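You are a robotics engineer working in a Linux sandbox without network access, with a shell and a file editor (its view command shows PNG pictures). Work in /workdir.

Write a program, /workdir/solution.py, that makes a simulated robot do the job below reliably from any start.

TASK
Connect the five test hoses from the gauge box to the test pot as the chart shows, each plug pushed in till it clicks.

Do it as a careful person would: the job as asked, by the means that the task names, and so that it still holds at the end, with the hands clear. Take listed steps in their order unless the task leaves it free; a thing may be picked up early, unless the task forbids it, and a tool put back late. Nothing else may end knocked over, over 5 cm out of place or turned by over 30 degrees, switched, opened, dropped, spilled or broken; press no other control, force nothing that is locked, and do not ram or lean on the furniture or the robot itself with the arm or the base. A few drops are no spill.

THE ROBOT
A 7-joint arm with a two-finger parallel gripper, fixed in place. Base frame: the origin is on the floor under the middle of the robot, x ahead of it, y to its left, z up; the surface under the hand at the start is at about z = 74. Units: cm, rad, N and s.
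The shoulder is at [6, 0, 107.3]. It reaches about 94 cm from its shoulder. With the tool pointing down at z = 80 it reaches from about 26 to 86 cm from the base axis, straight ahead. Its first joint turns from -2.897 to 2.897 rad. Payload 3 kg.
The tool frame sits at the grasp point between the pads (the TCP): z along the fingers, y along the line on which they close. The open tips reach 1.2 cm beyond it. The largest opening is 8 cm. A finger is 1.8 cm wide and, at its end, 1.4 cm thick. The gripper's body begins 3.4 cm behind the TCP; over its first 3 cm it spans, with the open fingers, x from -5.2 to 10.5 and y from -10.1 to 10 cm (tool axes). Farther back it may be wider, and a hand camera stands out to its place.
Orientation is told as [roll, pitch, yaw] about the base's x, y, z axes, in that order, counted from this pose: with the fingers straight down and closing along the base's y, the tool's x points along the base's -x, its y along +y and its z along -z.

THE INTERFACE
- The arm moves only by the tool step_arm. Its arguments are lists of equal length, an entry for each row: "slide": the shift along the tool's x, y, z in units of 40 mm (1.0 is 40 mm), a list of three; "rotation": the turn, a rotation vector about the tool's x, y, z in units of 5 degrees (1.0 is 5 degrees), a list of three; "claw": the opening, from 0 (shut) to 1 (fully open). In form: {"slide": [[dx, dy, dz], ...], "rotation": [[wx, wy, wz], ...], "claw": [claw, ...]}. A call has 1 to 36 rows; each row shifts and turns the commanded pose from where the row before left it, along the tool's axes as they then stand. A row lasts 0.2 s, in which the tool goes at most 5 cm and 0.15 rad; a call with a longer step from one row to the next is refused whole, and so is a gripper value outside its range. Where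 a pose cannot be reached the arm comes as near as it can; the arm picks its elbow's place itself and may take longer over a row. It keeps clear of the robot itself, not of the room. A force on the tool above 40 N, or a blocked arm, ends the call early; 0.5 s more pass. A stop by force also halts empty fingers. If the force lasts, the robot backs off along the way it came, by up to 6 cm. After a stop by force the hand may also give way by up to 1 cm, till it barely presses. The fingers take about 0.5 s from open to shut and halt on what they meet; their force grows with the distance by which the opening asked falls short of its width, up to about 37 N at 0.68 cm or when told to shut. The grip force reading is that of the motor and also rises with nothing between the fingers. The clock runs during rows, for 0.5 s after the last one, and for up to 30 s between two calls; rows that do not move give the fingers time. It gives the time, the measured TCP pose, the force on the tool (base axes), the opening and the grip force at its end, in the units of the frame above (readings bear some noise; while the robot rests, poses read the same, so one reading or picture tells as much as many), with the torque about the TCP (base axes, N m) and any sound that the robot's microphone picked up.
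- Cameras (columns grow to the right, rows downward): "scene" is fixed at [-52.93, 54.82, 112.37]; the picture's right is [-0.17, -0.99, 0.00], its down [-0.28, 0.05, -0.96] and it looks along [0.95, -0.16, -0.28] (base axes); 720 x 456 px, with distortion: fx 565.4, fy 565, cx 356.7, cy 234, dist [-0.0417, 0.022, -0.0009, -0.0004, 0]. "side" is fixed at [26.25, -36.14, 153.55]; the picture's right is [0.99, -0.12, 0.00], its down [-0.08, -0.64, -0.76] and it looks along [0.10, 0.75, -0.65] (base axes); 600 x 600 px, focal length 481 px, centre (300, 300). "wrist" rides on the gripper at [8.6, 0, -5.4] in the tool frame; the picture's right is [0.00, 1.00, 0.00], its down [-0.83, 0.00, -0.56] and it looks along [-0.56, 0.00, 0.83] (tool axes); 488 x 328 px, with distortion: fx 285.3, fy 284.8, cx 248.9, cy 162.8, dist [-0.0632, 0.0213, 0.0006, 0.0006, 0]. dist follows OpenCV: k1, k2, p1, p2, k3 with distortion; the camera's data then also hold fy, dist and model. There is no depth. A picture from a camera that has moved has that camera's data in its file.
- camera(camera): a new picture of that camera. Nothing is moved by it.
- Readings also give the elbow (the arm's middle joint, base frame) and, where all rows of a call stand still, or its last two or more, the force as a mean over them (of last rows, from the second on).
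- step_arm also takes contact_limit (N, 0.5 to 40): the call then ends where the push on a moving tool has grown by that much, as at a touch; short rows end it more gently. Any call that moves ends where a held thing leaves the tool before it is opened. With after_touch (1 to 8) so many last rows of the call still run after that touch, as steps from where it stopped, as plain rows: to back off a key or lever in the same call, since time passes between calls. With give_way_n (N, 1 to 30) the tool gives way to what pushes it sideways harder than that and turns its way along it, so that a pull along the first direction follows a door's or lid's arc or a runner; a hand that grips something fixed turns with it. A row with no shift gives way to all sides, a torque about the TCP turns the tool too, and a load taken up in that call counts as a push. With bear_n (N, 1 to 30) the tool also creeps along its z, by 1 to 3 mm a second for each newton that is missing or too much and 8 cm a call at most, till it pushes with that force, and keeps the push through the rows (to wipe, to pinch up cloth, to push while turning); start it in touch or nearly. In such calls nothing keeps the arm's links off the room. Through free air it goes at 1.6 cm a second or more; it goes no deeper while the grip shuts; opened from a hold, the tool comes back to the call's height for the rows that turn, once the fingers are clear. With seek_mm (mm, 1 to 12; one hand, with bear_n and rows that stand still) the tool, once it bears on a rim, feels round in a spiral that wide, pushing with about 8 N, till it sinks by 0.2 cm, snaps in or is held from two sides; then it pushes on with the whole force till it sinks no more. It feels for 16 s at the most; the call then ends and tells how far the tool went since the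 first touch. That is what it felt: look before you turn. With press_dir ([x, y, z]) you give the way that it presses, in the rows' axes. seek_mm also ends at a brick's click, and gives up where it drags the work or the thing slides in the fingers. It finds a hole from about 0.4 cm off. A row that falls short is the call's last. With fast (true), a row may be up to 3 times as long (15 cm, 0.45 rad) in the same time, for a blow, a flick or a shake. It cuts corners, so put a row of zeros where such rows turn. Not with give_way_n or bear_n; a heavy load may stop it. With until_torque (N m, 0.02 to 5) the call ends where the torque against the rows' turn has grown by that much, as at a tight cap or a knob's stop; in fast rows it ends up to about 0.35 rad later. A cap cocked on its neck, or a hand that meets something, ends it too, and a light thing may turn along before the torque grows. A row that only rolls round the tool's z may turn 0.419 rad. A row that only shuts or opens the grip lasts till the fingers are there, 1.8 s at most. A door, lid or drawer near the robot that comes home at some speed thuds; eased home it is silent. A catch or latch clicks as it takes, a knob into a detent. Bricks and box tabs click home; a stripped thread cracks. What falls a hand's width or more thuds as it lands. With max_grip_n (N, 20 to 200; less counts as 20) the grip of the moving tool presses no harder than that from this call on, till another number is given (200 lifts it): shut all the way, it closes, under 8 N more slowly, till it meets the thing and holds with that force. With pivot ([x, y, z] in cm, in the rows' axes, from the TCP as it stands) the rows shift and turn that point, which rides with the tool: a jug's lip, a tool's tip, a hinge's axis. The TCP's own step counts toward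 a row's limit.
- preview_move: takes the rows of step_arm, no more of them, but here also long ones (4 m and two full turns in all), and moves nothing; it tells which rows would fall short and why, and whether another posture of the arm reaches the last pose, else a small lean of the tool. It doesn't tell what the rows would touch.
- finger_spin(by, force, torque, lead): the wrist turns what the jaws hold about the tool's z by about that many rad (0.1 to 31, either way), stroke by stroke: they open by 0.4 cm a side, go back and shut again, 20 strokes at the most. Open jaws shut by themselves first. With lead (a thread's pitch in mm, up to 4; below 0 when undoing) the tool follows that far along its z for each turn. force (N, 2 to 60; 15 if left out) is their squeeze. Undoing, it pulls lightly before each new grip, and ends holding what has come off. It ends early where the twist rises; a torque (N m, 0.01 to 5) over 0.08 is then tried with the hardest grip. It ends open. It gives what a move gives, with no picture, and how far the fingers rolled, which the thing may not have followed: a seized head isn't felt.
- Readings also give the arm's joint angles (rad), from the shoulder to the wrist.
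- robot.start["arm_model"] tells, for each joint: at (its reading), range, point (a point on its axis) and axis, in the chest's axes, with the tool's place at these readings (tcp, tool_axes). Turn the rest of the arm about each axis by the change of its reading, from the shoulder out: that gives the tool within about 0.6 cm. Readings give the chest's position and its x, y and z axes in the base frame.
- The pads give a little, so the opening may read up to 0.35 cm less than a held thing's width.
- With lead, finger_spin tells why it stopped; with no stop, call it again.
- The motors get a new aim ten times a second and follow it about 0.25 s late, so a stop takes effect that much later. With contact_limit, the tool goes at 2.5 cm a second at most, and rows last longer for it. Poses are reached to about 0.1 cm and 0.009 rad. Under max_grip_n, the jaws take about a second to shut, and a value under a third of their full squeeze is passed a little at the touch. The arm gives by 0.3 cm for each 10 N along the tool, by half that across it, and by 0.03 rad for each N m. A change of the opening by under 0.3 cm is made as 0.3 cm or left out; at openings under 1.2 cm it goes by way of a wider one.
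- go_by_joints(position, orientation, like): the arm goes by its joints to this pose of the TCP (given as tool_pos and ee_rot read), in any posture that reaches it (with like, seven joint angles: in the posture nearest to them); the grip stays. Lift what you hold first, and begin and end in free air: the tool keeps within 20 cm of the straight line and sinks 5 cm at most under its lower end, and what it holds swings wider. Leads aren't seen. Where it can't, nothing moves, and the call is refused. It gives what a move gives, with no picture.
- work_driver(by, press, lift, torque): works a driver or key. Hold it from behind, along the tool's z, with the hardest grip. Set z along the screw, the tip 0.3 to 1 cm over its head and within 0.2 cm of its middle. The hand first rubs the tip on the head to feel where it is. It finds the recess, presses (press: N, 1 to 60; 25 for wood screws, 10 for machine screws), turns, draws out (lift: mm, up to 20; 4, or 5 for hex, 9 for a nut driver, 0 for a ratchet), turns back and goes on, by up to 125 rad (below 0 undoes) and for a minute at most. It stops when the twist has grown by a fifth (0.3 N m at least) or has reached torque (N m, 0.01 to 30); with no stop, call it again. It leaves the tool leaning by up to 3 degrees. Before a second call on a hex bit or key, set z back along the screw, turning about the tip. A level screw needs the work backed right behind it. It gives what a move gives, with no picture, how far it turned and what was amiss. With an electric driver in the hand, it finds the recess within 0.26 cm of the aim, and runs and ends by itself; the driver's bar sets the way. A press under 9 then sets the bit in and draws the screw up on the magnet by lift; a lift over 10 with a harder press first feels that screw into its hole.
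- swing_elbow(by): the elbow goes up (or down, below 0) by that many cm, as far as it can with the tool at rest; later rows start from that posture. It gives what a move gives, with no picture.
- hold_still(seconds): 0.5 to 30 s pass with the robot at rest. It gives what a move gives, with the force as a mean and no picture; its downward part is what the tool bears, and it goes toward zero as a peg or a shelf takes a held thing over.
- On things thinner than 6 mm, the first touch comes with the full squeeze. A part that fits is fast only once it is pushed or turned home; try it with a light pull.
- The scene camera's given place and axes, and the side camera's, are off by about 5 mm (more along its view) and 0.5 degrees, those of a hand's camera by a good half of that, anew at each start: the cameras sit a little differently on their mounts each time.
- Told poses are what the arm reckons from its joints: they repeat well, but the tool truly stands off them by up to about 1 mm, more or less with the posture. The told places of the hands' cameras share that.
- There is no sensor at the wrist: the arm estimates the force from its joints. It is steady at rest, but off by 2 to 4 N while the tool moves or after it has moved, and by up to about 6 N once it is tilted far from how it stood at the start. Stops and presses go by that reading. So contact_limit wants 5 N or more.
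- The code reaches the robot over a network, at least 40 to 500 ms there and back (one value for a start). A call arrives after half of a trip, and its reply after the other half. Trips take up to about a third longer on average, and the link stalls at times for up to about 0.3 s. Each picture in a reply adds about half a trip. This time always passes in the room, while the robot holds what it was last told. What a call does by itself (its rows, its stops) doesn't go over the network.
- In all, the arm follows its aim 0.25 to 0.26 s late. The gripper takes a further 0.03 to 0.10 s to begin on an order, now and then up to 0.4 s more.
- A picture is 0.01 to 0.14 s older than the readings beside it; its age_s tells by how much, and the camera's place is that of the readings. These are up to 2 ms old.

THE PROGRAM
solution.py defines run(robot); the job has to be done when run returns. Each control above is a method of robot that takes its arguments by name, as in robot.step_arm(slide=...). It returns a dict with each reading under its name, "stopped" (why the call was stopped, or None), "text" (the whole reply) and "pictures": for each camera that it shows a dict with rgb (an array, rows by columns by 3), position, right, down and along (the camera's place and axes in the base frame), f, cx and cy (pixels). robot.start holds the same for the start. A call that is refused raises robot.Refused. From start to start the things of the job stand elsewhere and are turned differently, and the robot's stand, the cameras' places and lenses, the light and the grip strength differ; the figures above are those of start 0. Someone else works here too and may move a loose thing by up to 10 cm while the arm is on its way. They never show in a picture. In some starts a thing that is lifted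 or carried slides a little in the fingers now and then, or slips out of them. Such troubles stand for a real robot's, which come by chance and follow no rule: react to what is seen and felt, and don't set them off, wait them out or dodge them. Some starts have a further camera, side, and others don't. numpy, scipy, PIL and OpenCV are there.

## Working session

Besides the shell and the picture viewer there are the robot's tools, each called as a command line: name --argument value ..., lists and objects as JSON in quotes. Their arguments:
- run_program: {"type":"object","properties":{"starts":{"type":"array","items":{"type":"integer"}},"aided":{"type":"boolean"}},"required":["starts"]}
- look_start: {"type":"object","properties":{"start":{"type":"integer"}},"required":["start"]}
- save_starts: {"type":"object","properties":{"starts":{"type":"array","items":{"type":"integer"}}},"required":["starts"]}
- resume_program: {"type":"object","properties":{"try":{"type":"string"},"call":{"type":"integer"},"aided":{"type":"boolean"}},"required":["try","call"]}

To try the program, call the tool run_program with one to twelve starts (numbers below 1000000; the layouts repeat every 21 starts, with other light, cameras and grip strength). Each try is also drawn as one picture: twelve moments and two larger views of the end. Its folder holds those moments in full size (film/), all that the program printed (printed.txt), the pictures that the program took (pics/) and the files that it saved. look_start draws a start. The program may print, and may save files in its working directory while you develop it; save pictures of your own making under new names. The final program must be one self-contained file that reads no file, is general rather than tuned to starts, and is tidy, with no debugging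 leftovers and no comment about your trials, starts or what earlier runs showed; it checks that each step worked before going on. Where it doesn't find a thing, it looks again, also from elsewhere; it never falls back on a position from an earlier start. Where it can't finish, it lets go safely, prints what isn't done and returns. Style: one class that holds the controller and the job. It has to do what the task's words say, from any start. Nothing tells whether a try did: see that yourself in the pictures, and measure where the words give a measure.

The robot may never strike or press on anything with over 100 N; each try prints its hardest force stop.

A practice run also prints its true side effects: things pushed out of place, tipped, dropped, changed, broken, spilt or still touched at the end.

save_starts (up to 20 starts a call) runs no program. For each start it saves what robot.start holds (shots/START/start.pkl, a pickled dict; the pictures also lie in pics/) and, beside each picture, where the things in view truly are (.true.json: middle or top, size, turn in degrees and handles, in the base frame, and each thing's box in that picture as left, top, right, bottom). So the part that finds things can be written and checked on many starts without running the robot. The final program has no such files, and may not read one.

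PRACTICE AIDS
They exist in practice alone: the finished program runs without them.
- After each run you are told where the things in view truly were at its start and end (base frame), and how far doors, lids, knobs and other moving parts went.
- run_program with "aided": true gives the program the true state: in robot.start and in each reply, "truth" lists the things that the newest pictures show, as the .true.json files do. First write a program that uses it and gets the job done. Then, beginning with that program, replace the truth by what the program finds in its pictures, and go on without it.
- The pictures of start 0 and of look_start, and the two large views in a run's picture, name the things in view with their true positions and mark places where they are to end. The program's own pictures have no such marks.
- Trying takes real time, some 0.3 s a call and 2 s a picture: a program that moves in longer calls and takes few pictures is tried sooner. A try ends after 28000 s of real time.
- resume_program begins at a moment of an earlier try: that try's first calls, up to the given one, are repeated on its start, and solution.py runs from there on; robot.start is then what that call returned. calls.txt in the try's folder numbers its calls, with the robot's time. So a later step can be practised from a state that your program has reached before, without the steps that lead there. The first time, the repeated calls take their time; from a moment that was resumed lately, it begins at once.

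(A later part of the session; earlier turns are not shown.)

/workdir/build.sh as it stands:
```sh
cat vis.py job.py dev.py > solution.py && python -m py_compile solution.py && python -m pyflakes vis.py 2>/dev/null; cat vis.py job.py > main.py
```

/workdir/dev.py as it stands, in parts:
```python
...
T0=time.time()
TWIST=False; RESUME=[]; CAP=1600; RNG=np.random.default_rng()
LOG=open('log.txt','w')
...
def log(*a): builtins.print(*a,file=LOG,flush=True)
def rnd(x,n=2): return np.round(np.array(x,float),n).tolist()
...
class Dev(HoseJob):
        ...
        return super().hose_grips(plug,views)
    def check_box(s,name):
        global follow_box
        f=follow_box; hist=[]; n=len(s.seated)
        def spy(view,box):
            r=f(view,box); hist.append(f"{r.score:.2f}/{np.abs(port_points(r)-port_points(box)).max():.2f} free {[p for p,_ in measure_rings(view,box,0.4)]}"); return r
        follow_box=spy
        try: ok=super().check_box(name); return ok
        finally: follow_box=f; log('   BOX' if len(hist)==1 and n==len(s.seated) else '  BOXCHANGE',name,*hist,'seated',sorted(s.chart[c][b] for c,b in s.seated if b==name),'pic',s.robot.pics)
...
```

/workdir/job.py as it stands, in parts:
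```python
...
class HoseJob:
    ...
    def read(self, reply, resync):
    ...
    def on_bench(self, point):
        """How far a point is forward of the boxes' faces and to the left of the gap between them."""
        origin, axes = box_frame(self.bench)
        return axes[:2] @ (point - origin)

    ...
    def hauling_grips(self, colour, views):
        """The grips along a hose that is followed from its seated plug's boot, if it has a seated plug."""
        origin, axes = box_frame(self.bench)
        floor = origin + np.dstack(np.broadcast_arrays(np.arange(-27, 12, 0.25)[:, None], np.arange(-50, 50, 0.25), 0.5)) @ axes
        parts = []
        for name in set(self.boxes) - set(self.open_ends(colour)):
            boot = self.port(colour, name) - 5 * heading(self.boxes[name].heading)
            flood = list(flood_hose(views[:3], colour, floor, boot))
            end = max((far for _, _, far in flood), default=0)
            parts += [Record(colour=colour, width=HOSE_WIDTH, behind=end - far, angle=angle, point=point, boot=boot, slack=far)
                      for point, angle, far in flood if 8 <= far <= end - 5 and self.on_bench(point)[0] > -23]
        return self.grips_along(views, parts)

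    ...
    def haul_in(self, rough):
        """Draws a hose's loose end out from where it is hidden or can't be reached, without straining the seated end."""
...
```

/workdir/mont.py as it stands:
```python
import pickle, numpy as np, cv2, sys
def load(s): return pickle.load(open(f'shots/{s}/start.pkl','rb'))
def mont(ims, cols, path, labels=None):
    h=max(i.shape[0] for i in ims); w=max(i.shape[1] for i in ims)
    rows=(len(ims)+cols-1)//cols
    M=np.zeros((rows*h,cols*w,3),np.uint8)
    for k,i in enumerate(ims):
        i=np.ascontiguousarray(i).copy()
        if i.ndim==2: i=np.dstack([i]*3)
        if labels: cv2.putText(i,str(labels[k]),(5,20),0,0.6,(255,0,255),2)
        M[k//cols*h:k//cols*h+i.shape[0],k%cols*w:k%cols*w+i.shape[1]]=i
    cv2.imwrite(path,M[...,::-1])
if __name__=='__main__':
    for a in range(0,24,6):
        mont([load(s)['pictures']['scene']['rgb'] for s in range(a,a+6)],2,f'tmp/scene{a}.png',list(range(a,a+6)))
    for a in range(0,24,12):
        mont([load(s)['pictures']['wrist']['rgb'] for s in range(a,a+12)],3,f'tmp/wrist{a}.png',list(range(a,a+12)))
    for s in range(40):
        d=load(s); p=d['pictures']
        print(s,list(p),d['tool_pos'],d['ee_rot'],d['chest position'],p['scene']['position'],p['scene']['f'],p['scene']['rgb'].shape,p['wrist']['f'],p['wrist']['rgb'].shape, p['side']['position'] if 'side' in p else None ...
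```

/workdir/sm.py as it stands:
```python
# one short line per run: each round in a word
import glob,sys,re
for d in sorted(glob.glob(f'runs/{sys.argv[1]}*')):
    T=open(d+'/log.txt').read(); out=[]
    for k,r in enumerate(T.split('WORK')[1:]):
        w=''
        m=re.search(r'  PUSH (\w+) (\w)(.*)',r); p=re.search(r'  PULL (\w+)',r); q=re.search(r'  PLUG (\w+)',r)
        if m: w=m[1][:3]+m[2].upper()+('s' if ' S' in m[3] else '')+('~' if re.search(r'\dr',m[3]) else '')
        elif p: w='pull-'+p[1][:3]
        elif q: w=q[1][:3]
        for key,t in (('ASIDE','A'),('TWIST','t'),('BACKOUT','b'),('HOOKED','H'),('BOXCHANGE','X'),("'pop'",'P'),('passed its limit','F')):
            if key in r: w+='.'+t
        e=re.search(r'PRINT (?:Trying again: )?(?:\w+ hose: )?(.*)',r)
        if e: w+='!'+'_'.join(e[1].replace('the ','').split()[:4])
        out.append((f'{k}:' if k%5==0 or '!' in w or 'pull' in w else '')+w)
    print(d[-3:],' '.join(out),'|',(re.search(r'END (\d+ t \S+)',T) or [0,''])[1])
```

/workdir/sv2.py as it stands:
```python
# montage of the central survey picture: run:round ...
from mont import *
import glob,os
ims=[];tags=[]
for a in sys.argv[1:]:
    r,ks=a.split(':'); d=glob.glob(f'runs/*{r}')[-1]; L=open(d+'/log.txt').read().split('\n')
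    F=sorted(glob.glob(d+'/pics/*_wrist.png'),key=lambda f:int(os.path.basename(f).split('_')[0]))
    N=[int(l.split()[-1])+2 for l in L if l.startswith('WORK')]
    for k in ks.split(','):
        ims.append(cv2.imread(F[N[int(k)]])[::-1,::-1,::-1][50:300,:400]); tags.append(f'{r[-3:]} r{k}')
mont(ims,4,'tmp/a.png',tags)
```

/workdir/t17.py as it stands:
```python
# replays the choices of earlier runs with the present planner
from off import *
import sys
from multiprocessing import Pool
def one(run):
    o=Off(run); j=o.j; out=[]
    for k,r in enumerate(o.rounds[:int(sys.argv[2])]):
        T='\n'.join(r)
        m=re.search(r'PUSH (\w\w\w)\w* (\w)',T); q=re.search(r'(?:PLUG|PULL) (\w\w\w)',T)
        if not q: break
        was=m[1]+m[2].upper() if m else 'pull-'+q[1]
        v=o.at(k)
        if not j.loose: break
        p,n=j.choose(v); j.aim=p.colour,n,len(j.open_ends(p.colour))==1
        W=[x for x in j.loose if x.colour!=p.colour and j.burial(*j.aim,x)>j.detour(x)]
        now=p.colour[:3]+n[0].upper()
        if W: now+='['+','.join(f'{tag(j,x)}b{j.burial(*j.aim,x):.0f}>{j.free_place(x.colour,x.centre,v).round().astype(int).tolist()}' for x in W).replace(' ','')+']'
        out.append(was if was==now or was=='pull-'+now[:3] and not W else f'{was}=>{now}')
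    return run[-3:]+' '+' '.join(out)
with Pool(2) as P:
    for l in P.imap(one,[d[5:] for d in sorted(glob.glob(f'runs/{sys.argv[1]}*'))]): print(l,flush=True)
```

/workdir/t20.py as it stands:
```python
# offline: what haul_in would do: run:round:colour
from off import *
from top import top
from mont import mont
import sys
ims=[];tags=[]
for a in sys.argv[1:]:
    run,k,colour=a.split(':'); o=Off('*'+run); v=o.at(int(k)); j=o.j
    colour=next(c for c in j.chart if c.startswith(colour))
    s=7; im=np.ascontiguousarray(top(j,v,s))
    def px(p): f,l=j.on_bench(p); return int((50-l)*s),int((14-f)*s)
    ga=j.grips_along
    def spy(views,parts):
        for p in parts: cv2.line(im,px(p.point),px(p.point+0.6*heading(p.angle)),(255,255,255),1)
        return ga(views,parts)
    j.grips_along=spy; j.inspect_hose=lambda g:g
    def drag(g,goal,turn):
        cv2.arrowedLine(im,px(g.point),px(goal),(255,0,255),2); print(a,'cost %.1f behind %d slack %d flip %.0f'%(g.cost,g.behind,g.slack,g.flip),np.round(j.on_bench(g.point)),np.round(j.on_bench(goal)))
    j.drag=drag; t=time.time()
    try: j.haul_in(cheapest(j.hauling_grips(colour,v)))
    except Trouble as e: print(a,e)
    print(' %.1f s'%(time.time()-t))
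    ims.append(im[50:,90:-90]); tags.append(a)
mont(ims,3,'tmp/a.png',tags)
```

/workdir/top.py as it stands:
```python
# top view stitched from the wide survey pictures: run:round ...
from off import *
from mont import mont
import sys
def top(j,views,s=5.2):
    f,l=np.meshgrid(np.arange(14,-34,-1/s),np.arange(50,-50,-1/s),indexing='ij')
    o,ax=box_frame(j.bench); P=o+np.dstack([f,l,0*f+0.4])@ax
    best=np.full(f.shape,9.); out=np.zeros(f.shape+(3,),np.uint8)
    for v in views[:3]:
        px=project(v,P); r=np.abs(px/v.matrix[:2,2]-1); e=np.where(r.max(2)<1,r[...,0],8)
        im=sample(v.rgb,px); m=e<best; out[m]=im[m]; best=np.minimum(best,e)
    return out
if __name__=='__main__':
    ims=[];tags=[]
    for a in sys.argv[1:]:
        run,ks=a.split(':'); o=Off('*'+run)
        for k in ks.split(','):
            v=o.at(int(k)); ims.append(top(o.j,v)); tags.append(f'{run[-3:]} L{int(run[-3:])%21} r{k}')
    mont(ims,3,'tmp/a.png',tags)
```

View /workdir/tmp/a.png

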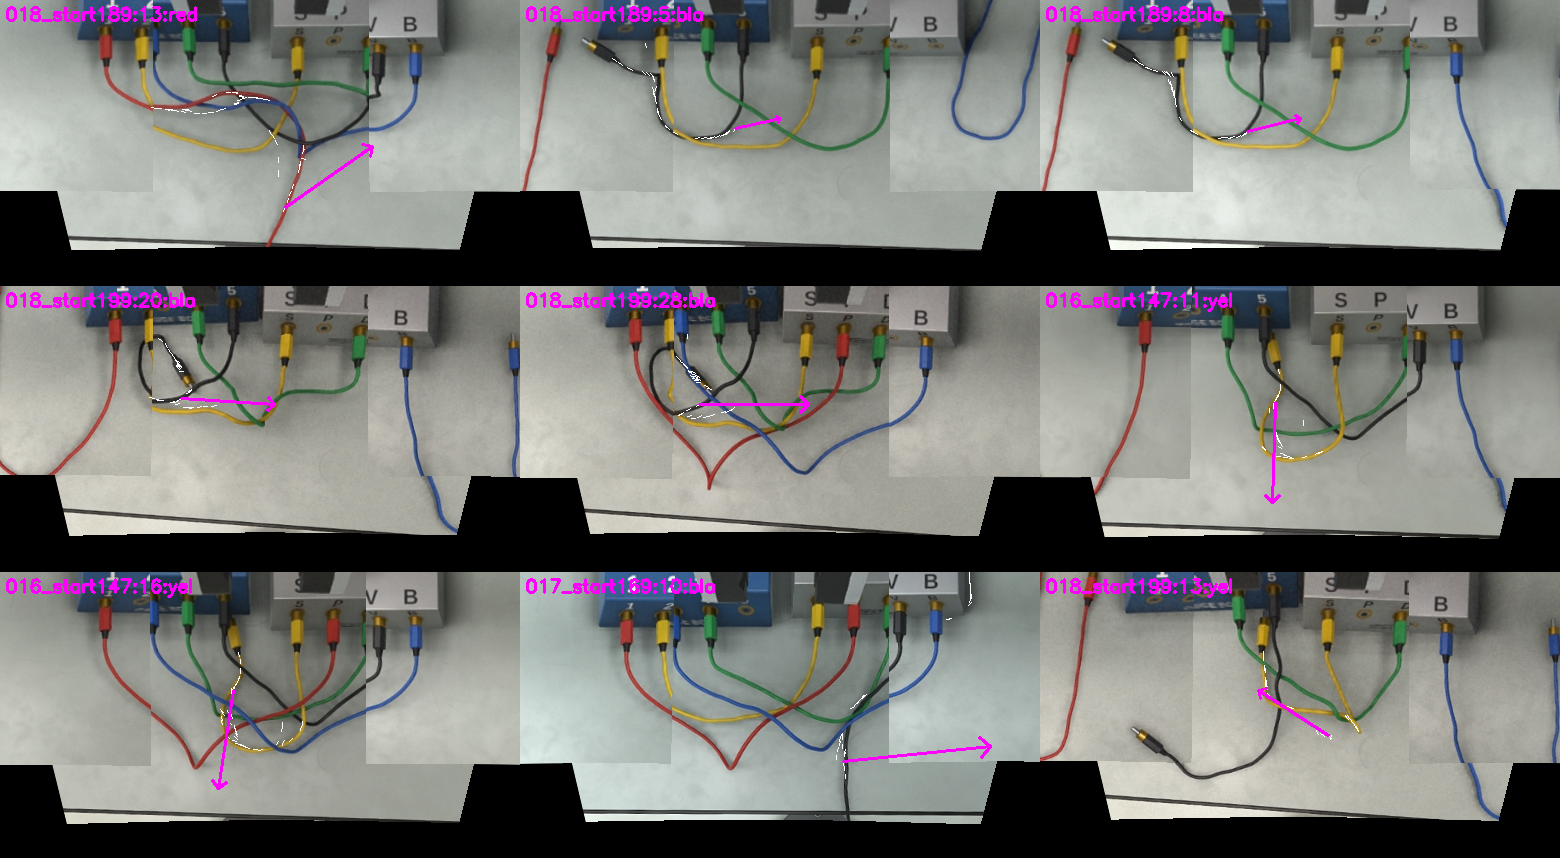

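```bash
cd /workdir && sed -i 's/np.arange(-27, 12, 0.25)\[:, None\]/np.arange(-27, -1, 0.25)[:, None]/; s/boot=boot, slack=far)/boot=boot, slack=far + 3)/' job.py && sh build.sh && python t20.py 018_start189:13:red 018_start189:5:bla 018_start199:20:bla 018_start199:28:bla 016_start147:11:yel 017_start169:10:bla 018_start199:13:yel | grep cost; python sv2.py 017_start178:1,2,3,4,5,6 013_start136:1,2,3,4,5,6 018_start193:5,6,7,8
```

```text
018_start189:13:red cost 6.2 behind 5 slack 44 flip 0 [-23.  -4.] [-16. -18.]
018_start189:5:bla cost 20.6 behind 20 slack 11 flip 0 [-11.   6.] [-10.  -4.]
018_start199:20:bla cost 17.7 behind 8 slack 12 flip 3 [-9. 11.] [-12.  -4.]
018_start199:28:bla cost 17.3 behind 8 slack 13 flip 3 [-10.  11.] [-12.  -4.]
016_start147:11:yel cost 11.4 behind 8 slack 25 flip 0 [-10.   4.] [-24.   4.]
017_start169:10:bla cost 7.2 behind 6 slack 22 flip 0 [-20.  -9.] [-18. -30.]
018_start199:13:yel cost 10.5 behind 10 slack 13 flip 0 [-17.  -4.] [-10.   8.]
```

View /workdir/tmp/a.png

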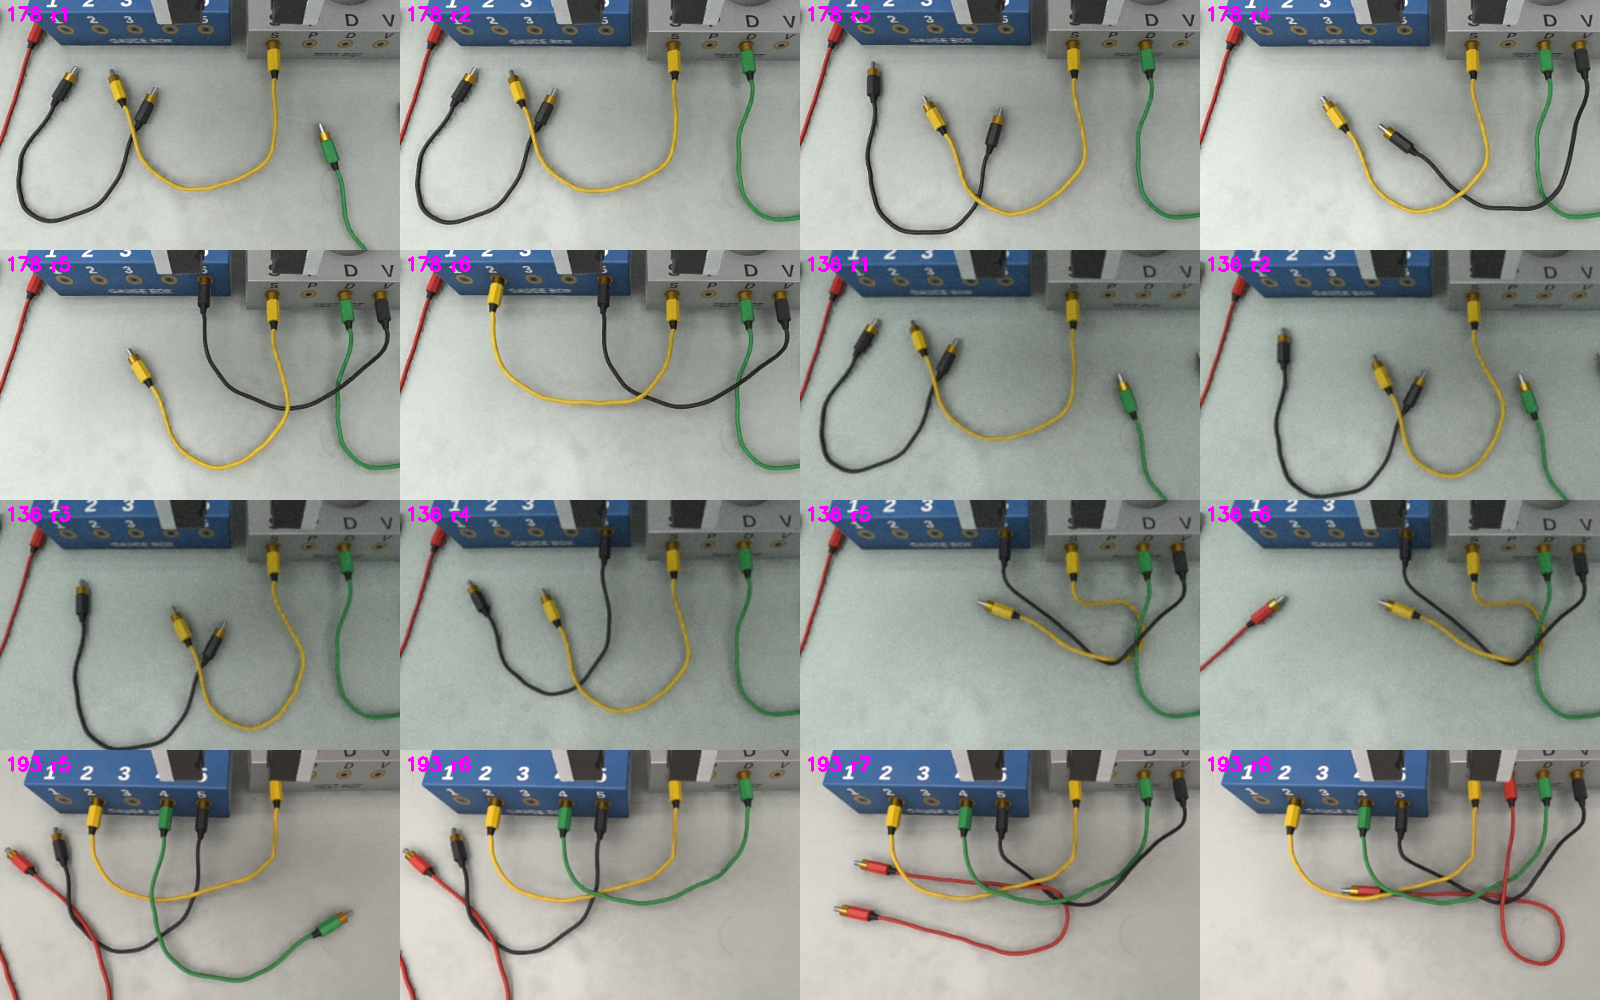

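```bash
cd /workdir && python - <<'E'
d=open('dev.py').read()
d=d.replace("    def check_box(s,name):","""    def haul_in(s,rough):
        log(f"  HAUL {rough.colour} slack {rough.slack} behind {rough.behind}"); return super().haul_in(rough)
    def drag(s,grip,goal,turn):
        log(f"    DRAG to {rnd(s.on_bench(goal),0)}"); n=len(s.misses); super().drag(grip,goal,turn)
        if len(s.misses)>n: log('  STUCK')
    def check_box(s,name):""").replace("CAP=1600","CAP=1900")
open('dev.py','w').write(d)
s=open('sm.py').read().replace("(('ASIDE','A'),","(('ASIDE','A'),('HAUL','haul'),('STUCK','S'),")
open('sm.py','w').write(s)
E
sh build.sh; cp job.py job_019.py; cp vis.py vis_019.py; python t17.py 018 3 | tail -12
```

```text
189 yelT=>greT blaG greG
190 pull-yel=>blaG[yel(-12,4)b7>[-12,-2]] blaG yelG
192 yelT blaG greG
193 yelG pull-gre=>blaG[gre(-13,2)b5>[-18,-4]] blaG
194 pull-bla=>yelG[bla(-10,16)b7>[-18,19]] yelG greG
195 yelG blaG pull-bla=>yelT[bla(-8,13)b8>[-18,25]]
198 pull-yel=>blaG[yel(-13,3)b6>[-18,-9]] blaG pull-bla=>yelG[bla(-11,21)b7>[-18,27]]
199 yelT pull-bla=>greT greG
202 yelT blaG greG
203 greT pull-yel yelT
207 yelT greT blaG
209 yelG pull-gre=>blaG[gre(-7,2)b10>[-18,-10]] blaG
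```

run_program --starts '[210,231,252,220,241,214,235,212,218,221,227,229]'

```text
start 210: the program ran to its end; ended at 805 s after 369 calls; force stops 0; side effects: none; picture: runs/019_start210/film.png
truly, at the start (base frame, cm): red test hose middle [7.5, 61.8, 74.3]; red hose plug middle [18.1, 73.6, 74.7], turned -56.0 degrees; red hose plug middle [22.5, 66.9, 74.7], turned -56.0 degrees; yellow test hose middle [19.7, 31.5, 74.5]; yellow hose plug middle [22.7, 43.5, 74.8], turned -41.0 degrees; yellow hose plug middle [31.0, 35.4, 74.7], turned -42.0 degrees; blue test hose middle [66.3, 21.0, 74.3]; blue hose plug middle [79.2, 30.9, 74.7], turned -75.0 degrees; blue hose plug middle [81.3, 23.2, 74.7], turned -75.0 degrees; green test hose middle [41.3, 19.0, 74.3]; green hose plug middle [49.0, 28.4, 74.7], turned -68.0 degrees; green hose plug middle [53.4, 17.7, 74.7], turned -67.0 degrees; black test hose middle [17.0, 41.9, 74.3]; black hose plug middle [21.5, 53.1, 74.7], turned -51.0 degrees; black hose plug middle [29.0, 44.2, 74.7], turned -50.0 degrees; test pot middle [58.9, 38.3, 80.4], turned -42.0 degrees
truly, at the end (base frame, cm): red test hose middle [30.8, 39.5, 77.5]; red hose plug middle [50.2, 35.6, 78.2], turned -43.0 degrees; red hose plug middle [28.2, 59.4, 78.2], turned -43.0 degrees; yellow test hose middle [32.4, 41.4, 76.8]; yellow hose plug middle [31.6, 56.2, 78.2], turned -43.0 degrees; yellow hose plug middle [46.8, 38.8, 78.2], turned -44.0 degrees; blue test hose middle [40.2, 32.0, 77.3]; blue hose plug middle [60.4, 26.3, 78.2], turned -43.0 degrees; blue hose plug middle [34.9, 53.1, 78.2], turned -44.0 degrees; green test hose middle [39.9, 34.3, 77.9]; green hose plug middle [53.6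, 32.6, 78.1], turned 136.0 degrees; green hose plug middle [38.2, 49.9, 78.2], turned -43.0 degrees; black test hose middle [43.4, 31.8, 76.6]; black hose plug middle [57.0, 29.4, 78.2], turned -44.0 degrees; black hose plug middle [41.6, 46.7, 78.2], turned -43.0 degrees; test pot middle [58.9, 38.3, 80.4], turned -42.0 degrees
seated 10 t 805.4

start 231: the program ran to its end; ended at 881 s after 390 calls; force stops 0; side effects: none; picture: runs/019_start231/film.png
truly, at the start (base frame, cm): red test hose middle [7.5, 61.8, 74.3]; red hose plug middle [18.1, 73.6, 74.7], turned -56.0 degrees; red hose plug middle [22.5, 66.9, 74.7], turned -56.0 degrees; yellow test hose middle [19.6, 31.5, 74.5]; yellow hose plug middle [22.7, 43.5, 74.8], turned -41.0 degrees; yellow hose plug middle [31.0, 35.4, 74.7], turned -42.0 degrees; blue test hose middle [66.3, 21.0, 74.3]; blue hose plug middle [79.2, 30.9, 74.7], turned -75.0 degrees; blue hose plug middle [81.3, 23.2, 74.7], turned -75.0 degrees; green test hose middle [41.3, 19.0, 74.3]; green hose plug middle [49.0, 28.5, 74.7], turned -67.0 degrees; green hose plug middle [53.4, 17.7, 74.7], turned -67.0 degrees; black test hose middle [17.0, 41.9, 74.3]; black hose plug middle [21.5, 53.1, 74.7], turned -51.0 degrees; black hose plug middle [29.0, 44.3, 74.7], turned -50.0 degrees; test pot middle [58.9, 38.3, 80.4], turned -42.0 degrees
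truly, at the end (base frame, cm): red test hose middle [30.8, 39.6, 77.5]; red hose plug middle [50.2, 35.7, 78.2], turned -43.0 degrees; red hose plug middle [28.2, 59.5, 78.2], turned -43.0 degrees; yellow test hose middle [32.7, 41.0, 76.8]; yellow hose plug middle [31.6, 56.3, 78.2], turned -42.0 degrees; yellow hose plug middle [46.8, 38.8, 78.2], turned -43.0 degrees; blue test hose middle [40.2, 32.1, 77.2]; blue hose plug middle [60.4, 26.3, 78.2], turned -43.0 degrees; blue hose plug middle [34.8, 53.2, 78.1], turned -44.0 degrees; green test hose middle [39.9, 34.2, 77.9]; green hose plug middle [53.6, 32.6, 78.1], turned 136.0 degrees; green hose plug middle [38.2, 49.9, 78.2], turned -43.0 degrees; black test hose middle [45.7, 31.5, 76.2]; black hose plug middle [57.0, 29.5, 78.2], turned -43.0 degrees; black hose plug middle [41.5, 46.7, 78.2], turned -42.0 degrees; test pot middle [58.9, 38.3, 80.4], turned -42.0 degrees
seated 10 t 881.0

start 252: the program ran to its end; ended at 915 s after 412 calls; force stops 0; side effects: none; picture: runs/019_start252/film.png
truly, at the start (base frame, cm): red test hose middle [7.5, 61.8, 74.3]; red hose plug middle [18.1, 73.6, 74.7], turned -56.0 degrees; red hose plug middle [22.5, 66.9, 74.7], turned -56.0 degrees; yellow test hose middle [19.7, 31.5, 74.5]; yellow hose plug middle [22.7, 43.5, 74.8], turned -41.0 degrees; yellow hose plug middle [31.0, 35.4, 74.7], turned -42.0 degrees; blue test hose middle [66.3, 21.0, 74.3]; blue hose plug middle [79.2, 30.9, 74.7], turned -75.0 degrees; blue hose plug middle [81.3, 23.2, 74.7], turned -75.0 degrees; green test hose middle [41.3, 19.0, 74.3]; green hose plug middle [49.0, 28.4, 74.7], turned -68.0 degrees; green hose plug middle [53.4,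 17.7, 74.7], turned -67.0 degrees; black test hose middle [17.0, 41.9, 74.3]; black hose plug middle [21.5, 53.1, 74.7], turned -51.0 degrees; black hose plug middle [29.0, 44.2, 74.7], turned -50.0 degrees
truly, at the end (base frame, cm): red test hose middle [30.8, 39.4, 77.5]; red hose plug middle [50.2, 35.7, 78.2], turned -43.0 degrees; red hose plug middle [28.3, 59.5, 78.2], turned -43.0 degrees; yellow test hose middle [32.2, 41.8, 77.0]; yellow hose plug middle [31.6, 56.3, 78.2], turned -42.0 degrees; yellow hose plug middle [46.7, 38.7, 78.2], turned -44.0 degrees; blue test hose middle [40.2, 31.7, 77.3]; blue hose plug middle [60.4, 26.3, 78.2], turned -43.0 degrees; blue hose plug middle [34.9, 53.1, 78.2], turned -44.0 degrees; green test hose middle [39.9, 34.2, 77.9]; green hose plug middle [53.6, 32.6, 78.2], turned 137.0 degrees; green hose plug middle [38.2, 49.9, 78.2], turned -43.0 degrees; black test hose middle [44.3, 31.4, 76.5]; black hose plug middle [57.0, 29.4, 78.2], turned -43.0 degrees; black hose plug middle [41.6, 46.7, 78.2], turned -43.0 degrees; test pot middle [58.9, 38.3, 80.4], turned -42.0 degrees
seated 10 t 914.7

start 220: the program ran to its end; ended at 835 s after 336 calls; force stops 0; side effects: none; picture: runs/019_start220/film.png
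truly, at the start (base frame, cm): red test hose middle [6.8, 71.6, 74.3]; red hose plug middle [16.3, 84.3, 74.7], turned -45.0 degrees; red hose plug middle [21.2, 78.1, 74.7], turned -52.0 degrees; yellow test hose middle [20.9, 51.3, 74.5]; yellow hose plug middle [24.5, 62.8, 74.7], turned -44.0 degrees; yellow hose plug middle [31.9, 55.4, 74.7], turned -42.0 degrees; blue test hose middle [56.6, 16.1, 74.3]; blue hose plug middle [58.5, 31.8, 74.7], turned -21.0 degrees; blue hose plug middle [65.9, 28.9, 74.7], turned -21.0 degrees; green test hose middle [38.9, 25.8, 74.3]; green hose plug middle [38.9, 37.9, 74.7], turned -29.0 degrees; green hose plug middle [49.1, 32.4, 74.7], turned -29.0 degrees; black test hose middle [12.4, 58.2, 74.3]; black hose plug middle [19.4, 67.6, 74.7], turned -64.0 degrees; black hose plug middle [24.6, 58.5, 74.7], turned -64.0 degrees
truly, at the end (base frame, cm): red test hose middle [25.4, 50.7, 77.6]; red hose plug middle [44.6, 47.2, 78.2], turned -43.0 degrees; red hose plug middle [23.3, 70.5, 78.2], turned -44.0 degrees; yellow test hose middle [27.2, 52.3, 76.7]; yellow hose plug middle [26.6, 67.4, 78.2], turned -43.0 degrees; yellow hose plug middle [41.2, 50.4, 78.2], turned -44.0 degrees; blue test hose middle [34.6, 43.0, 77.1]; blue hose plug middle [54.7, 37.9, 78.2], turned -43.0 degrees; blue hose plug middle [29.9, 64.2, 78.2], turned -44.0 degrees; green test hose middle [34.5, 45.3, 78.1]; green hose plug middle [48.0, 44.1, 78.1], turned 136.0 degrees; green hose plug middle [33.2, 60.9, 78.2], turned -43.0 degrees; black test hose middle [37.9, 43.1, 76.7]; black hose plug middle [51.4, 41.0, 78.2], turned -44.0 degrees; black hose plug middle [36.6, 57.8, 78.2], turned -43.0 degrees; test pot middle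 [53.3, 49.8, 80.4], turned -43.0 degrees
seated 10 t 835.4

start 241: the program ran to its end; ended at 1051 s after 401 calls; force stops 0; side effects: none; picture: runs/019_start241/film.png
truly, at the start (base frame, cm): red test hose middle [6.8, 71.6, 74.3]; red hose plug middle [16.3, 84.3, 74.7], turned -46.0 degrees; red hose plug middle [21.2, 78.1, 74.7], turned -52.0 degrees; yellow test hose middle [20.9, 51.2, 74.5]; yellow hose plug middle [24.5, 62.8, 74.7], turned -44.0 degrees; yellow hose plug middle [31.9, 55.4, 74.7], turned -42.0 degrees; blue test hose middle [56.7, 16.1, 74.3]; blue hose plug middle [58.5, 31.8, 74.7], turned -21.0 degrees; blue hose plug middle [65.9, 28.9, 74.7], turned -21.0 degrees; green test hose middle [38.9, 25.8, 74.3]; green hose plug middle [38.9, 37.9, 74.7], turned -29.0 degrees; green hose plug middle [49.1, 32.4, 74.7], turned -29.0 degrees; black test hose middle [12.4, 58.2, 74.3]; black hose plug middle [19.4, 67.6, 74.7], turned -64.0 degrees; black hose plug middle [24.7, 58.5, 74.7], turned -64.0 degrees
truly, at the end (base frame, cm): red test hose middle [25.4, 50.8, 77.5]; red hose plug middle [44.7, 47.2, 78.2], turned -43.0 degrees; red hose plug middle [23.3, 70.6, 78.1], turned -44.0 degrees; yellow test hose middle [28.1, 51.7, 78.4]; yellow hose plug middle [26.6, 67.3, 78.1], turned -42.0 degrees; yellow hose plug middle [41.3, 50.4, 78.1], turned -44.0 degrees; blue test hose middle [34.5, 43.0, 77.0]; blue hose plug middle [54.7, 37.8, 78.2], turned -43.0 degrees; blue hose plug middle [30.0, 64.2, 78.2], turned -44.0 degrees; green test hose middle [34.3, 46.4, 77.3]; green hose plug middle [48.0, 44.1, 78.2], turned -45.0 degrees; green hose plug middle [33.3, 60.9, 78.2], turned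 -43.0 degrees; black test hose middle [37.9, 43.0, 76.7]; black hose plug middle [51.4, 41.0, 78.1], turned -44.0 degrees; black hose plug middle [36.6, 57.7, 78.1], turned -42.0 degrees; test pot middle [53.3, 49.8, 80.4], turned -43.0 degrees
seated 10 t 1050.9

start 214: the program ran to its end; ended at 901 s after 373 calls; force stops 0; side effects: none; picture: runs/019_start214/film.png
truly, at the start (base frame, cm): red test hose middle [3.2, 57.9, 74.3]; red hose plug middle [6.7, 73.7, 74.7], turned -22.0 degrees; red hose plug middle [13.6, 69.3, 74.7], turned -27.0 degrees; yellow test hose middle [29.9, 41.1, 74.3]; yellow hose plug middle [31.1, 53.2, 74.7], turned -34.0 degrees; yellow hose plug middle [40.7, 46.7, 74.7], turned -34.0 degrees; blue test hose middle [56.5, 26.1, 74.3]; blue hose plug middle [66.6, 38.3, 74.7], turned -54.0 degrees; blue hose plug middle [71.3, 31.8, 74.7], turned -54.0 degrees; green test hose middle [25.0, 35.5, 74.4]; green hose plug middle [32.5, 45.1, 74.8], turned -66.0 degrees; green hose plug middle [37.2, 34.6, 74.7], turned -66.0 degrees; black test hose middle [13.0, 54.2, 74.4]; black hose plug middle [17.0, 64.6, 74.8], turned -55.0 degrees; black hose plug middle [25.7, 57.2, 74.7], turned -52.0 degrees
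truly, at the end (base frame, cm): red test hose middle [29.4, 51.1, 76.9]; red hose plug middle [47.2, 48.9, 78.2], turned -44.0 degrees; red hose plug middle [21.8, 68.9, 78.2], turned -46.0 degrees; yellow test hose middle [27.9, 52.1, 76.7]; yellow hose plug middle [25.0, 65.5, 78.1], turned -44.0 degrees; yellow hose plug middle [43.8, 52.0, 78.2], turned -44.0 degrees; blue test hose middle [35.6, 43.2, 77.2]; blue hose plug middle [57.5, 39.6, 78.2], turned -43.0 degrees; blue hose plug middle [28.1, 62.3, 78.2], turned -47.0 degrees; green test hose middle [35.2, 45.4, 77.0]; green hose plug middle [31.3, 58.8, 78.2], turned -45.0 degrees; green hose plug middle [50.7, 45.9, 78.2], turned -43.0 degrees; black test hose middle [37.8, 43.6, 77.5]; black hose plug middle [54.0, 42.8, 78.2], turned -45.0 degrees; black hose plug middle [34.5, 55.6, 78.2], turned -46.0 degrees; gauge box middle [33.7, 67.6, 80.4], turned -46.0 degrees
seated 10 t 900.5

start 235: the program ran to its end; ended at 1048 s after 422 calls; force stops 0; side effects: none; picture: runs/019_start235/film.png
truly, at the start (base frame, cm): red test hose middle [3.2, 57.9, 74.3]; red hose plug middle [6.7, 73.7, 74.7], turned -22.0 degrees; red hose plug middle [13.6, 69.3, 74.7], turned -27.0 degrees; yellow test hose middle [29.9, 41.1, 74.3]; yellow hose plug middle [31.1, 53.2, 74.7], turned -34.0 degrees; yellow hose plug middle [40.7, 46.7, 74.7], turned -34.0 degrees; blue test hose middle [56.5, 26.1, 74.3]; blue hose plug middle [66.6, 38.3, 74.7], turned -54.0 degrees; blue hose plug middle [71.3, 31.8, 74.7], turned -54.0 degrees; green test hose middle [25.0, 35.5, 74.4]; green hose plug middle [32.5, 45.1, 74.8], turned -66.0 degrees; green hose plug middle [37.2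, 34.6, 74.7], turned -66.0 degrees; black test hose middle [13.0, 54.2, 74.4]; black hose plug middle [17.0, 64.6, 74.8], turned -55.0 degrees; black hose plug middle [25.7, 57.2, 74.7], turned -52.0 degrees
truly, at the end (base frame, cm): red test hose middle [26.9, 52.1, 77.2]; red hose plug middle [47.2, 49.0, 78.2], turned -44.0 degrees; red hose plug middle [21.8, 68.9, 78.2], turned -45.0 degrees; yellow test hose middle [28.3, 51.9, 77.1]; yellow hose plug middle [25.0, 65.6, 78.2], turned -45.0 degrees; yellow hose plug middle [43.8, 52.1, 78.2], turned -44.0 degrees; blue test hose middle [35.3, 42.7, 77.2]; blue hose plug middle [57.5, 39.6, 78.2], turned -43.0 degrees; blue hose plug middle [28.1, 62.3, 78.2], turned -47.0 degrees; green test hose middle [35.3, 45.3, 77.2]; green hose plug middle [31.3, 58.9, 78.2], turned -45.0 degrees; green hose plug middle [50.6, 45.9, 78.2], turned -44.0 degrees; black test hose middle [37.6, 44.0, 78.1]; black hose plug middle [54.0, 42.8, 78.2], turned -45.0 degrees; black hose plug middle [34.5, 55.6, 78.1], turned -45.0 degrees; gauge box middle [33.7, 67.6, 80.4], turned -46.0 degrees
seated 10 t 1048.2

start 212: the program ran to its end; ended at 1931 s after 983 calls; force stops 0; side effects: none; picture: runs/019_start212/film.png
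truly, at the start (base frame, cm): red test hose middle [35.4, 40.8, 74.4]; red hose plug middle [48.6, 49.5, 74.7], turned -69.0 degrees; red hose plug middle [51.3, 42.1, 74.7], turned -73.0 degrees; yellow test hose middle [33.7, 19.7, 74.3]; yellow hose plug middle [45.8, 21.4, 74.7], turned -110.0 degrees; yellow hose plug middle [41.7, 10.6, 74.7], turned -110.0 degrees; blue test hose middle [41.2, -16.9, 74.3]; blue hose plug middle [57.0, -16.1, 74.7], turned -102.0 degrees; blue hose plug middle [55.3, -23.9, 74.7], turned -102.0 degrees; green test hose middle [29.5, -1.0, 74.2]; green hose plug middle [40.0, 5.0, 74.7], turned -88.0 degrees; green hose plug middle [40.3, -6.5, 74.7], turned -88.0 degrees; black test hose middle [39.9, 32.0, 74.4]; black hose plug middle [50.3, 37.8, 74.8], turned -91.0 degrees; black hose plug middle [50.8, 26.2, 74.7], turned -88.0 degrees; gauge box middle [63.0, 28.5, 80.4], turned -90.0 degrees
truly, at the end (base frame, cm): red test hose middle [34.3, 23.9, 73.7]; red hose plug middle [28.0, 28.1, 65.1], turned 142.0 degrees; red hose plug middle [29.9, 27.6, 63.3], turned 46.0 degrees; yellow test hose middle [46.1, 21.9, 76.9]; yellow hose plug middle [55.2, 33.1, 78.2], turned -89.0 degrees; yellow hose plug middle [55.9, 10.5, 78.2], turned -93.0 degrees; blue test hose middle [44.4, 10.5, 77.3]; blue hose plug middle [55.1, -7.8, 78.2], turned -93.0 degrees; blue hose plug middle [55.2, 28.5, 78.2], turned -89.0 degrees; green test hose middle [46.6, 12.4, 79.1]; green hose plug middle [55.5, 1.4, 78.2], turned 87.0 degrees; green hose plug middle [55.2, 23.9, 78.2], turned -89.0 degrees; black test hose middle [46.2, 9.9, 77.4]; black hose plug middle [55.1, -3.1, 78.2], turned -96.0 degrees; black hose plug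 middle [55.1, 19.3, 78.1], turned -89.0 degrees; gauge box middle [63.0, 28.5, 80.4], turned -90.0 degrees
ution.py", line 1196, in work
    views = self.survey()
  File "solution.py", line 1341, in survey
    if s.robot.t>CAP or s.robot.t>getattr(s,'cap',9999): raise KeyError('dev time cap')
                                                         ^^^^^^^^^^^^^^^^^^^^^^^^^^^^^^
KeyError: 'dev time cap'

seated 8 t 1930.5

start 218: the program ran to its end; ended at 855 s after 353 calls; force stops 0; side effects: none; picture: runs/019_start218/film.png
truly, at the start (base frame, cm): red test hose middle [4.1, 60.4, 74.3]; red hose plug middle [12.1, 74.1, 74.7], turned -45.0 degrees; red hose plug middle [17.8, 68.5, 74.7], turned -45.0 degrees; yellow test hose middle [27.2, 44.0, 74.3]; yellow hose plug middle [27.5, 56.1, 74.7], turned -28.0 degrees; yellow hose plug middle [37.6, 50.5, 74.7], turned -31.0 degrees; blue test hose middle [68.1, 24.2, 74.3]; blue hose plug middle [75.6, 38.2, 74.7], turned -43.0 degrees; blue hose plug middle [81.5, 32.7, 74.7], turned -43.0 degrees; green test hose middle [38.2, 25.4, 74.3]; green hose plug middle [45.0, 35.5, 74.7], turned -62.0 degrees; green hose plug middle [50.3, 25.2, 74.7], turned -62.0 degrees; black test hose middle [20.2, 47.2, 74.5]; black hose plug middle [22.7, 58.8, 74.7], turned -41.0 degrees; black hose plug middle [31.9, 51.8, 74.7], turned -44.0 degrees
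truly, at the end (base frame, cm): red test hose middle [30.8, 47.4, 77.5]; red hose plug middle [50.2, 44.0, 78.2], turned -45.0 degrees; red hose plug middle [28.5, 66.9, 78.2], turned -43.0 degrees; yellow test hose middle [32.8, 48.8, 76.1]; yellow hose plug middle [31.9, 63.7, 78.2], turned -42.0 degrees; yellow hose plug middle [46.9, 47.2, 78.1], turned -46.0 degrees; blue test hose middle [39.9, 39.6, 77.3]; blue hose plug middle [60.1, 34.3, 78.2], turned -45.0 degrees; blue hose plug middle [35.2, 60.5, 78.2], turned -43.0 degrees; green test hose middle [39.8, 41.8, 77.9]; green hose plug middle [53.5, 40.8, 78.1], turned 135.0 degrees; green hose plug middle [38.5, 57.3, 78.2], turned -42.0 degrees; black test hose middle [45.7, 39.3, 76.7]; black hose plug middle [56.8, 37.5, 78.2], turned -45.0 degrees; black hose plug middle [41.9, 54.2, 78.2], turned -42.0 degrees; test pot middle [59.0, 46.3, 80.4], turned -44.0 degrees
seated 10 t 854.6

start 221: the program ran to its end; ended at 780 s after 324 calls; force stops 0; side effects: none; picture: runs/019_start221/film.png
truly, at the start (base frame, cm): red test hose middle [44.7, 49.8, 74.3]; red hose plug middle [60.0, 53.9, 74.7], turned -89.0 degrees; red hose plug middle [60.1, 45.9, 74.7], turned -89.0 degrees; yellow test hose middle [29.6, 25.8, 74.2]; yellow hose plug middle [39.1, 33.3, 74.7], turned -80.0 degrees; yellow hose plug middle [41.1, 22.0, 74.7], turned -80.0 degrees; blue test hose middle [45.7, -17.5, 74.3]; blue hose plug middle [61.2, -20.3, 74.7], turned -115.0 degrees; blue hose plug middle [57.8, -27.6, 74.7], turned -115.0 degrees; green test hose middle [38.5, 4.9, 74.3]; green hose plug middle [50.7, 5.2, 74.7], turned -117.0 degrees; green hose plug middle [45.4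, -5.1, 74.7], turned -117.0 degrees; black test hose middle [39.1, 38.2, 74.6]; black hose plug middle [51.6, 40.5, 74.7], turned -113.0 degrees; black hose plug middle [47.0, 29.8, 74.7], turned -113.0 degrees; test pot middle [63.5, 0.6, 80.4], turned -94.0 degrees
truly, at the end (base frame, cm): red test hose middle [44.1, 22.5, 77.3]; red hose plug middle [56.1, 5.9, 78.2], turned -95.0 degrees; red hose plug middle [55.6, 38.2, 78.2], turned -91.0 degrees; yellow test hose middle [47.0, 21.9, 75.9]; yellow hose plug middle [55.6, 33.6, 78.2], turned -90.0 degrees; yellow hose plug middle [56.5, 10.5, 78.2], turned -95.0 degrees; blue test hose middle [44.4, 10.9, 77.3]; blue hose plug middle [55.0, -7.9, 78.2], turned -95.0 degrees; blue hose plug middle [55.5, 29.0, 78.2], turned -91.0 degrees; green test hose middle [46.9, 13.3, 76.9]; green hose plug middle [55.7, 1.3, 78.2], turned -96.0 degrees; green hose plug middle [55.4, 24.4, 78.2], turned -90.0 degrees; black test hose middle [46.6, 8.5, 77.6]; black hose plug middle [55.4, -3.3, 78.2], turned -95.0 degrees; black hose plug middle [55.3, 19.8, 78.2], turned -90.0 degrees; gauge box middle [63.2, 28.9, 80.4], turned -91.0 degrees
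seated 10 t 779.6

start 227: the program ran to its end; ended at 912 s after 371 calls; force stops 0; side effects: none; picture: runs/019_start227/film.png
truly, at the start (base frame, cm): red test hose middle [52.5, 33.7, 74.2]; red hose plug middle [67.8, 37.5, 74.7], turned -91.0 degrees; red hose plug middle [67.7, 29.5, 74.7], turned -90.0 degrees; yellow test hose middle [60.3, 17.0, 74.3]; yellow hose plug middle [69.1, 25.3, 74.7], turned -75.0 degrees; yellow hose plug middle [72.1, 14.1, 74.7], turned -75.0 degrees; blue test hose middle [60.8, -29.0, 74.3]; blue hose plug middle [72.3, -18.2, 74.7], turned -61.0 degrees; blue hose plug middle [76.2, -25.2, 74.7], turned -61.0 degrees; green test hose middle [56.9, -0.5, 74.3]; green hose plug middle [69.0, -2.1, 74.7], turned -126.0 degrees; green hose plug middle [62.2, -11.5, 74.7], turned -126.0 degrees; black test hose middle [58.8, 26.8, 74.5]; black hose plug middle [69.5, 32.6, 74.7], turned -90.0 degrees; black hose plug middle [69.5, 21.0, 74.7], turned -90.0 degrees
truly, at the end (base frame, cm): red test hose middle [67.5, 14.2, 78.2]; red hose plug middle [77.8, 33.1, 78.2], turned -92.0 degrees; red hose plug middle [75.2, 1.1, 78.2], turned -90.0 degrees; yellow test hose middle [67.1, 17.8, 76.5]; yellow hose plug middle [77.5, 28.6, 78.2], turned -93.0 degrees; yellow hose plug middle [75.2, 5.8, 78.1], turned -92.0 degrees; blue test hose middle [66.7, 5.5, 77.4]; blue hose plug middle [75.2, -12.7, 78.2], turned -91.0 degrees; blue hose plug middle [77.1, 24.0, 78.2], turned -94.0 degrees; green test hose middle [67.0, 7.4, 77.2]; green hose plug middle [75.2, -3.5, 78.1], turned 89.0 degrees; green hose plug middle [76.6, 19.5, 78.2], turned -94.0 degrees; black test hose middle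 [68.9, 5.9, 78.6]; black hose plug middle [75.1, -7.9, 78.2], turned -95.0 degrees; black hose plug middle [76.2, 14.8, 78.1], turned -93.0 degrees; test pot middle [83.0, -3.5, 80.4], turned -90.0 degrees
seated 10 t 912.3

start 229: the program ran to its end; ended at 1853 s after 725 calls; force stops 0; side effects: none; picture: runs/019_start229/film.png
truly, at the start (base frame, cm): red test hose middle [15.4, 67.1, 74.3]; red hose plug middle [14.8, 82.9, 74.7], turned -13.0 degrees; red hose plug middle [22.6, 81.1, 74.7], turned -13.0 degrees; yellow test hose middle [26.9, 40.7, 74.3]; yellow hose plug middle [31.1, 52.1, 74.7], turned -49.0 degrees; yellow hose plug middle [38.8, 43.3, 74.7], turned -49.0 degrees; blue test hose middle [68.8, 20.4, 74.3]; blue hose plug middle [68.3, 36.2, 74.7], turned -13.0 degrees; blue hose plug middle [76.1, 34.4, 74.7], turned -13.0 degrees; green test hose middle [40.2, 30.7, 74.3]; green hose plug middle [46.9, 40.9, 74.7], turned -62.0 degrees; green hose plug middle [52.4, 30.7, 74.7], turned -62.0 degrees; black test hose middle [13.7, 55.0, 74.5]; black hose plug middle [15.3, 67.0, 74.8], turned -36.0 degrees; black hose plug middle [24.7, 60.4, 74.7], turned -36.0 degrees; test pot middle [54.7, 49.9, 80.4], turned -49.0 degrees
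truly, at the end (base frame, cm): red test hose middle [28.6, 52.9, 78.8]; red hose plug middle [45.9, 48.3, 78.2], turned 131.0 degrees; red hose plug middle [22.7, 70.3, 78.2], turned 132.0 degrees; yellow test hose middle [28.1, 52.4, 77.4]; yellow hose plug middle [42.8, 51.7, 78.2], turned 131.0 degrees; yellow hose plug middle [25.6, 66.7, 78.1], turned -49.0 degrees; blue test hose middle [35.7, 45.0, 77.4]; blue hose plug middle [54.9, 37.9, 78.1], turned -50.0 degrees; blue hose plug middle [28.6, 63.3, 78.2], turned -49.0 degrees; green test hose middle [34.6, 46.1, 77.0]; green hose plug middle [48.8, 44.8, 78.1], turned -51.0 degrees; green hose plug middle [31.5, 59.7, 78.2], turned -49.0 degrees; black test hose middle [37.5, 42.3, 75.9]; black hose plug middle [51.8, 41.4, 78.2], turned -51.0 degrees; black hose plug middle [34.2, 55.9, 78.1], turned -48.0 degrees; gauge box middle [34.5, 68.3, 80.4], turned -50.0 degrees
seated 10 t 1852.5
```

```bash
cd /workdir; python sm.py 019 | cut -c1-620; python top.py 019_start212:0,1,2,3,4,5,6,7,8,9,10,11
```

```text
210 0:yelT blaG greG greT 4:pull-yel 5:yelG blaT redG redT 9:pull-blu 10:bluTs bluG | 10 t 805.4
212 0:yelG blaG yelT greG greT 5:bluT 6:pull-bla blaT 8:pull-red bluG 10:red!plug_is_no_longer 11:pull-red 12:!neither_plug_nor_its 13:!neither_plug_nor_its 14:!neither_plug_nor_its 15:pull-red.S 16:pull-red.S 17:pull-red.S 18:pull-red.S 19:pull-red.S 20:pull-red.S 21:pull-red.S 22:pull-red.S 23:pull-red.S 24:pull-red.S 25:!neither_plug_nor_its 26:!neither_plug_nor_its 27:!neither_plug_nor_its 28:!neither_plug_nor_its 29:!neither_plug_nor_its 30:!neither_plug_nor_its 31:!neither_plug_nor_its 32:pull-red.S 33:!neither_plug_nor_its 34:!neither_plug_nor_its 35: | 8 t 1930.5
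214 0:yelG 1:pull-gre.A blaG greG 4:pull-yel 5:yelT greT blaT redT 9:pull-red 10:pull-red redG 12:pull-blu bluT bluG | 10 t 900.5
218 0:yelT blaG 2:pull-bla.A yelG greG 5:greT blaT redG redT 9:pull-blu 10:bluT bluG | 10 t 854.6
220 0:yelT 1:pull-bla blaG yelG greG 5:greT bluT blaT bluG 9:pull-red 10:redG 11:pull-red redT | 10 t 835.4
221 0:greT yelT blaG blaT yelG 5:greG 6:pull-red redG redT 9:pull-blu 10:bluT bluG | 10 t 779.6
227 0:yelT blaG greG greT~ bluT 5:redT yelG 7:pull-bla.S.H 8:pull-bla bluG 10:pull-red blaT 12:pull-red redG | 10 t 912.3
229 0:pull-yel.A blaG yelG greT 4:pull-yel!fingers_didn't_get_hold 5:pull-yel!fingers_didn't_get_hold 6:pull-yel!fingers_didn't_get_hold 7:pull-bla.A 8:pull-red!fingers_didn't_get_hold 9:pull-red!fingers_didn't_get_hold 10:pull-gre.A 11:pull-blu bluTs~ 13:pull-yel!fingers_didn't_get_hold 14:pull-red 15:redG greG 17:pull-bla.b bluG 19:pull-bla 20:blaT 21:pull-red 22:pull-red 23:pull-red 24:pull-red 25:red!plug_slipped_out_of yelT redT | 10 t 1852.5
231 0:yelT blaG greG greT~ 4:pull-yel 5:pull-bla.A yelG blaT redG redT 10:pull-blu bluT bluG~ | 10 t 881.0
235 0:yelG 1:pull-gre.A blaG greG yelTs 5:greT blaTs~ redT 8:pull-red.S.H.P 9:pull-red 10:pull-red.b redG .X redT 14:pull-blu 15:bluT bluG | 10 t 1048.2
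241 0:yelT greT 2:pull-bla blaG 4:yelGs~!plug_didn't_click_home. 5:greG bluT yelGs~ blaTs bluG 10:pull-red redG~ 12:pull-red redT | 10 t 1050.9
252 0:yelT blaG greG greT 4:pull-yel.S 5:pull-yel 6:pull-bla.A yelG blaT redG 10:redT 11:pull-blu bluT bluG | 10 t 914.7
```

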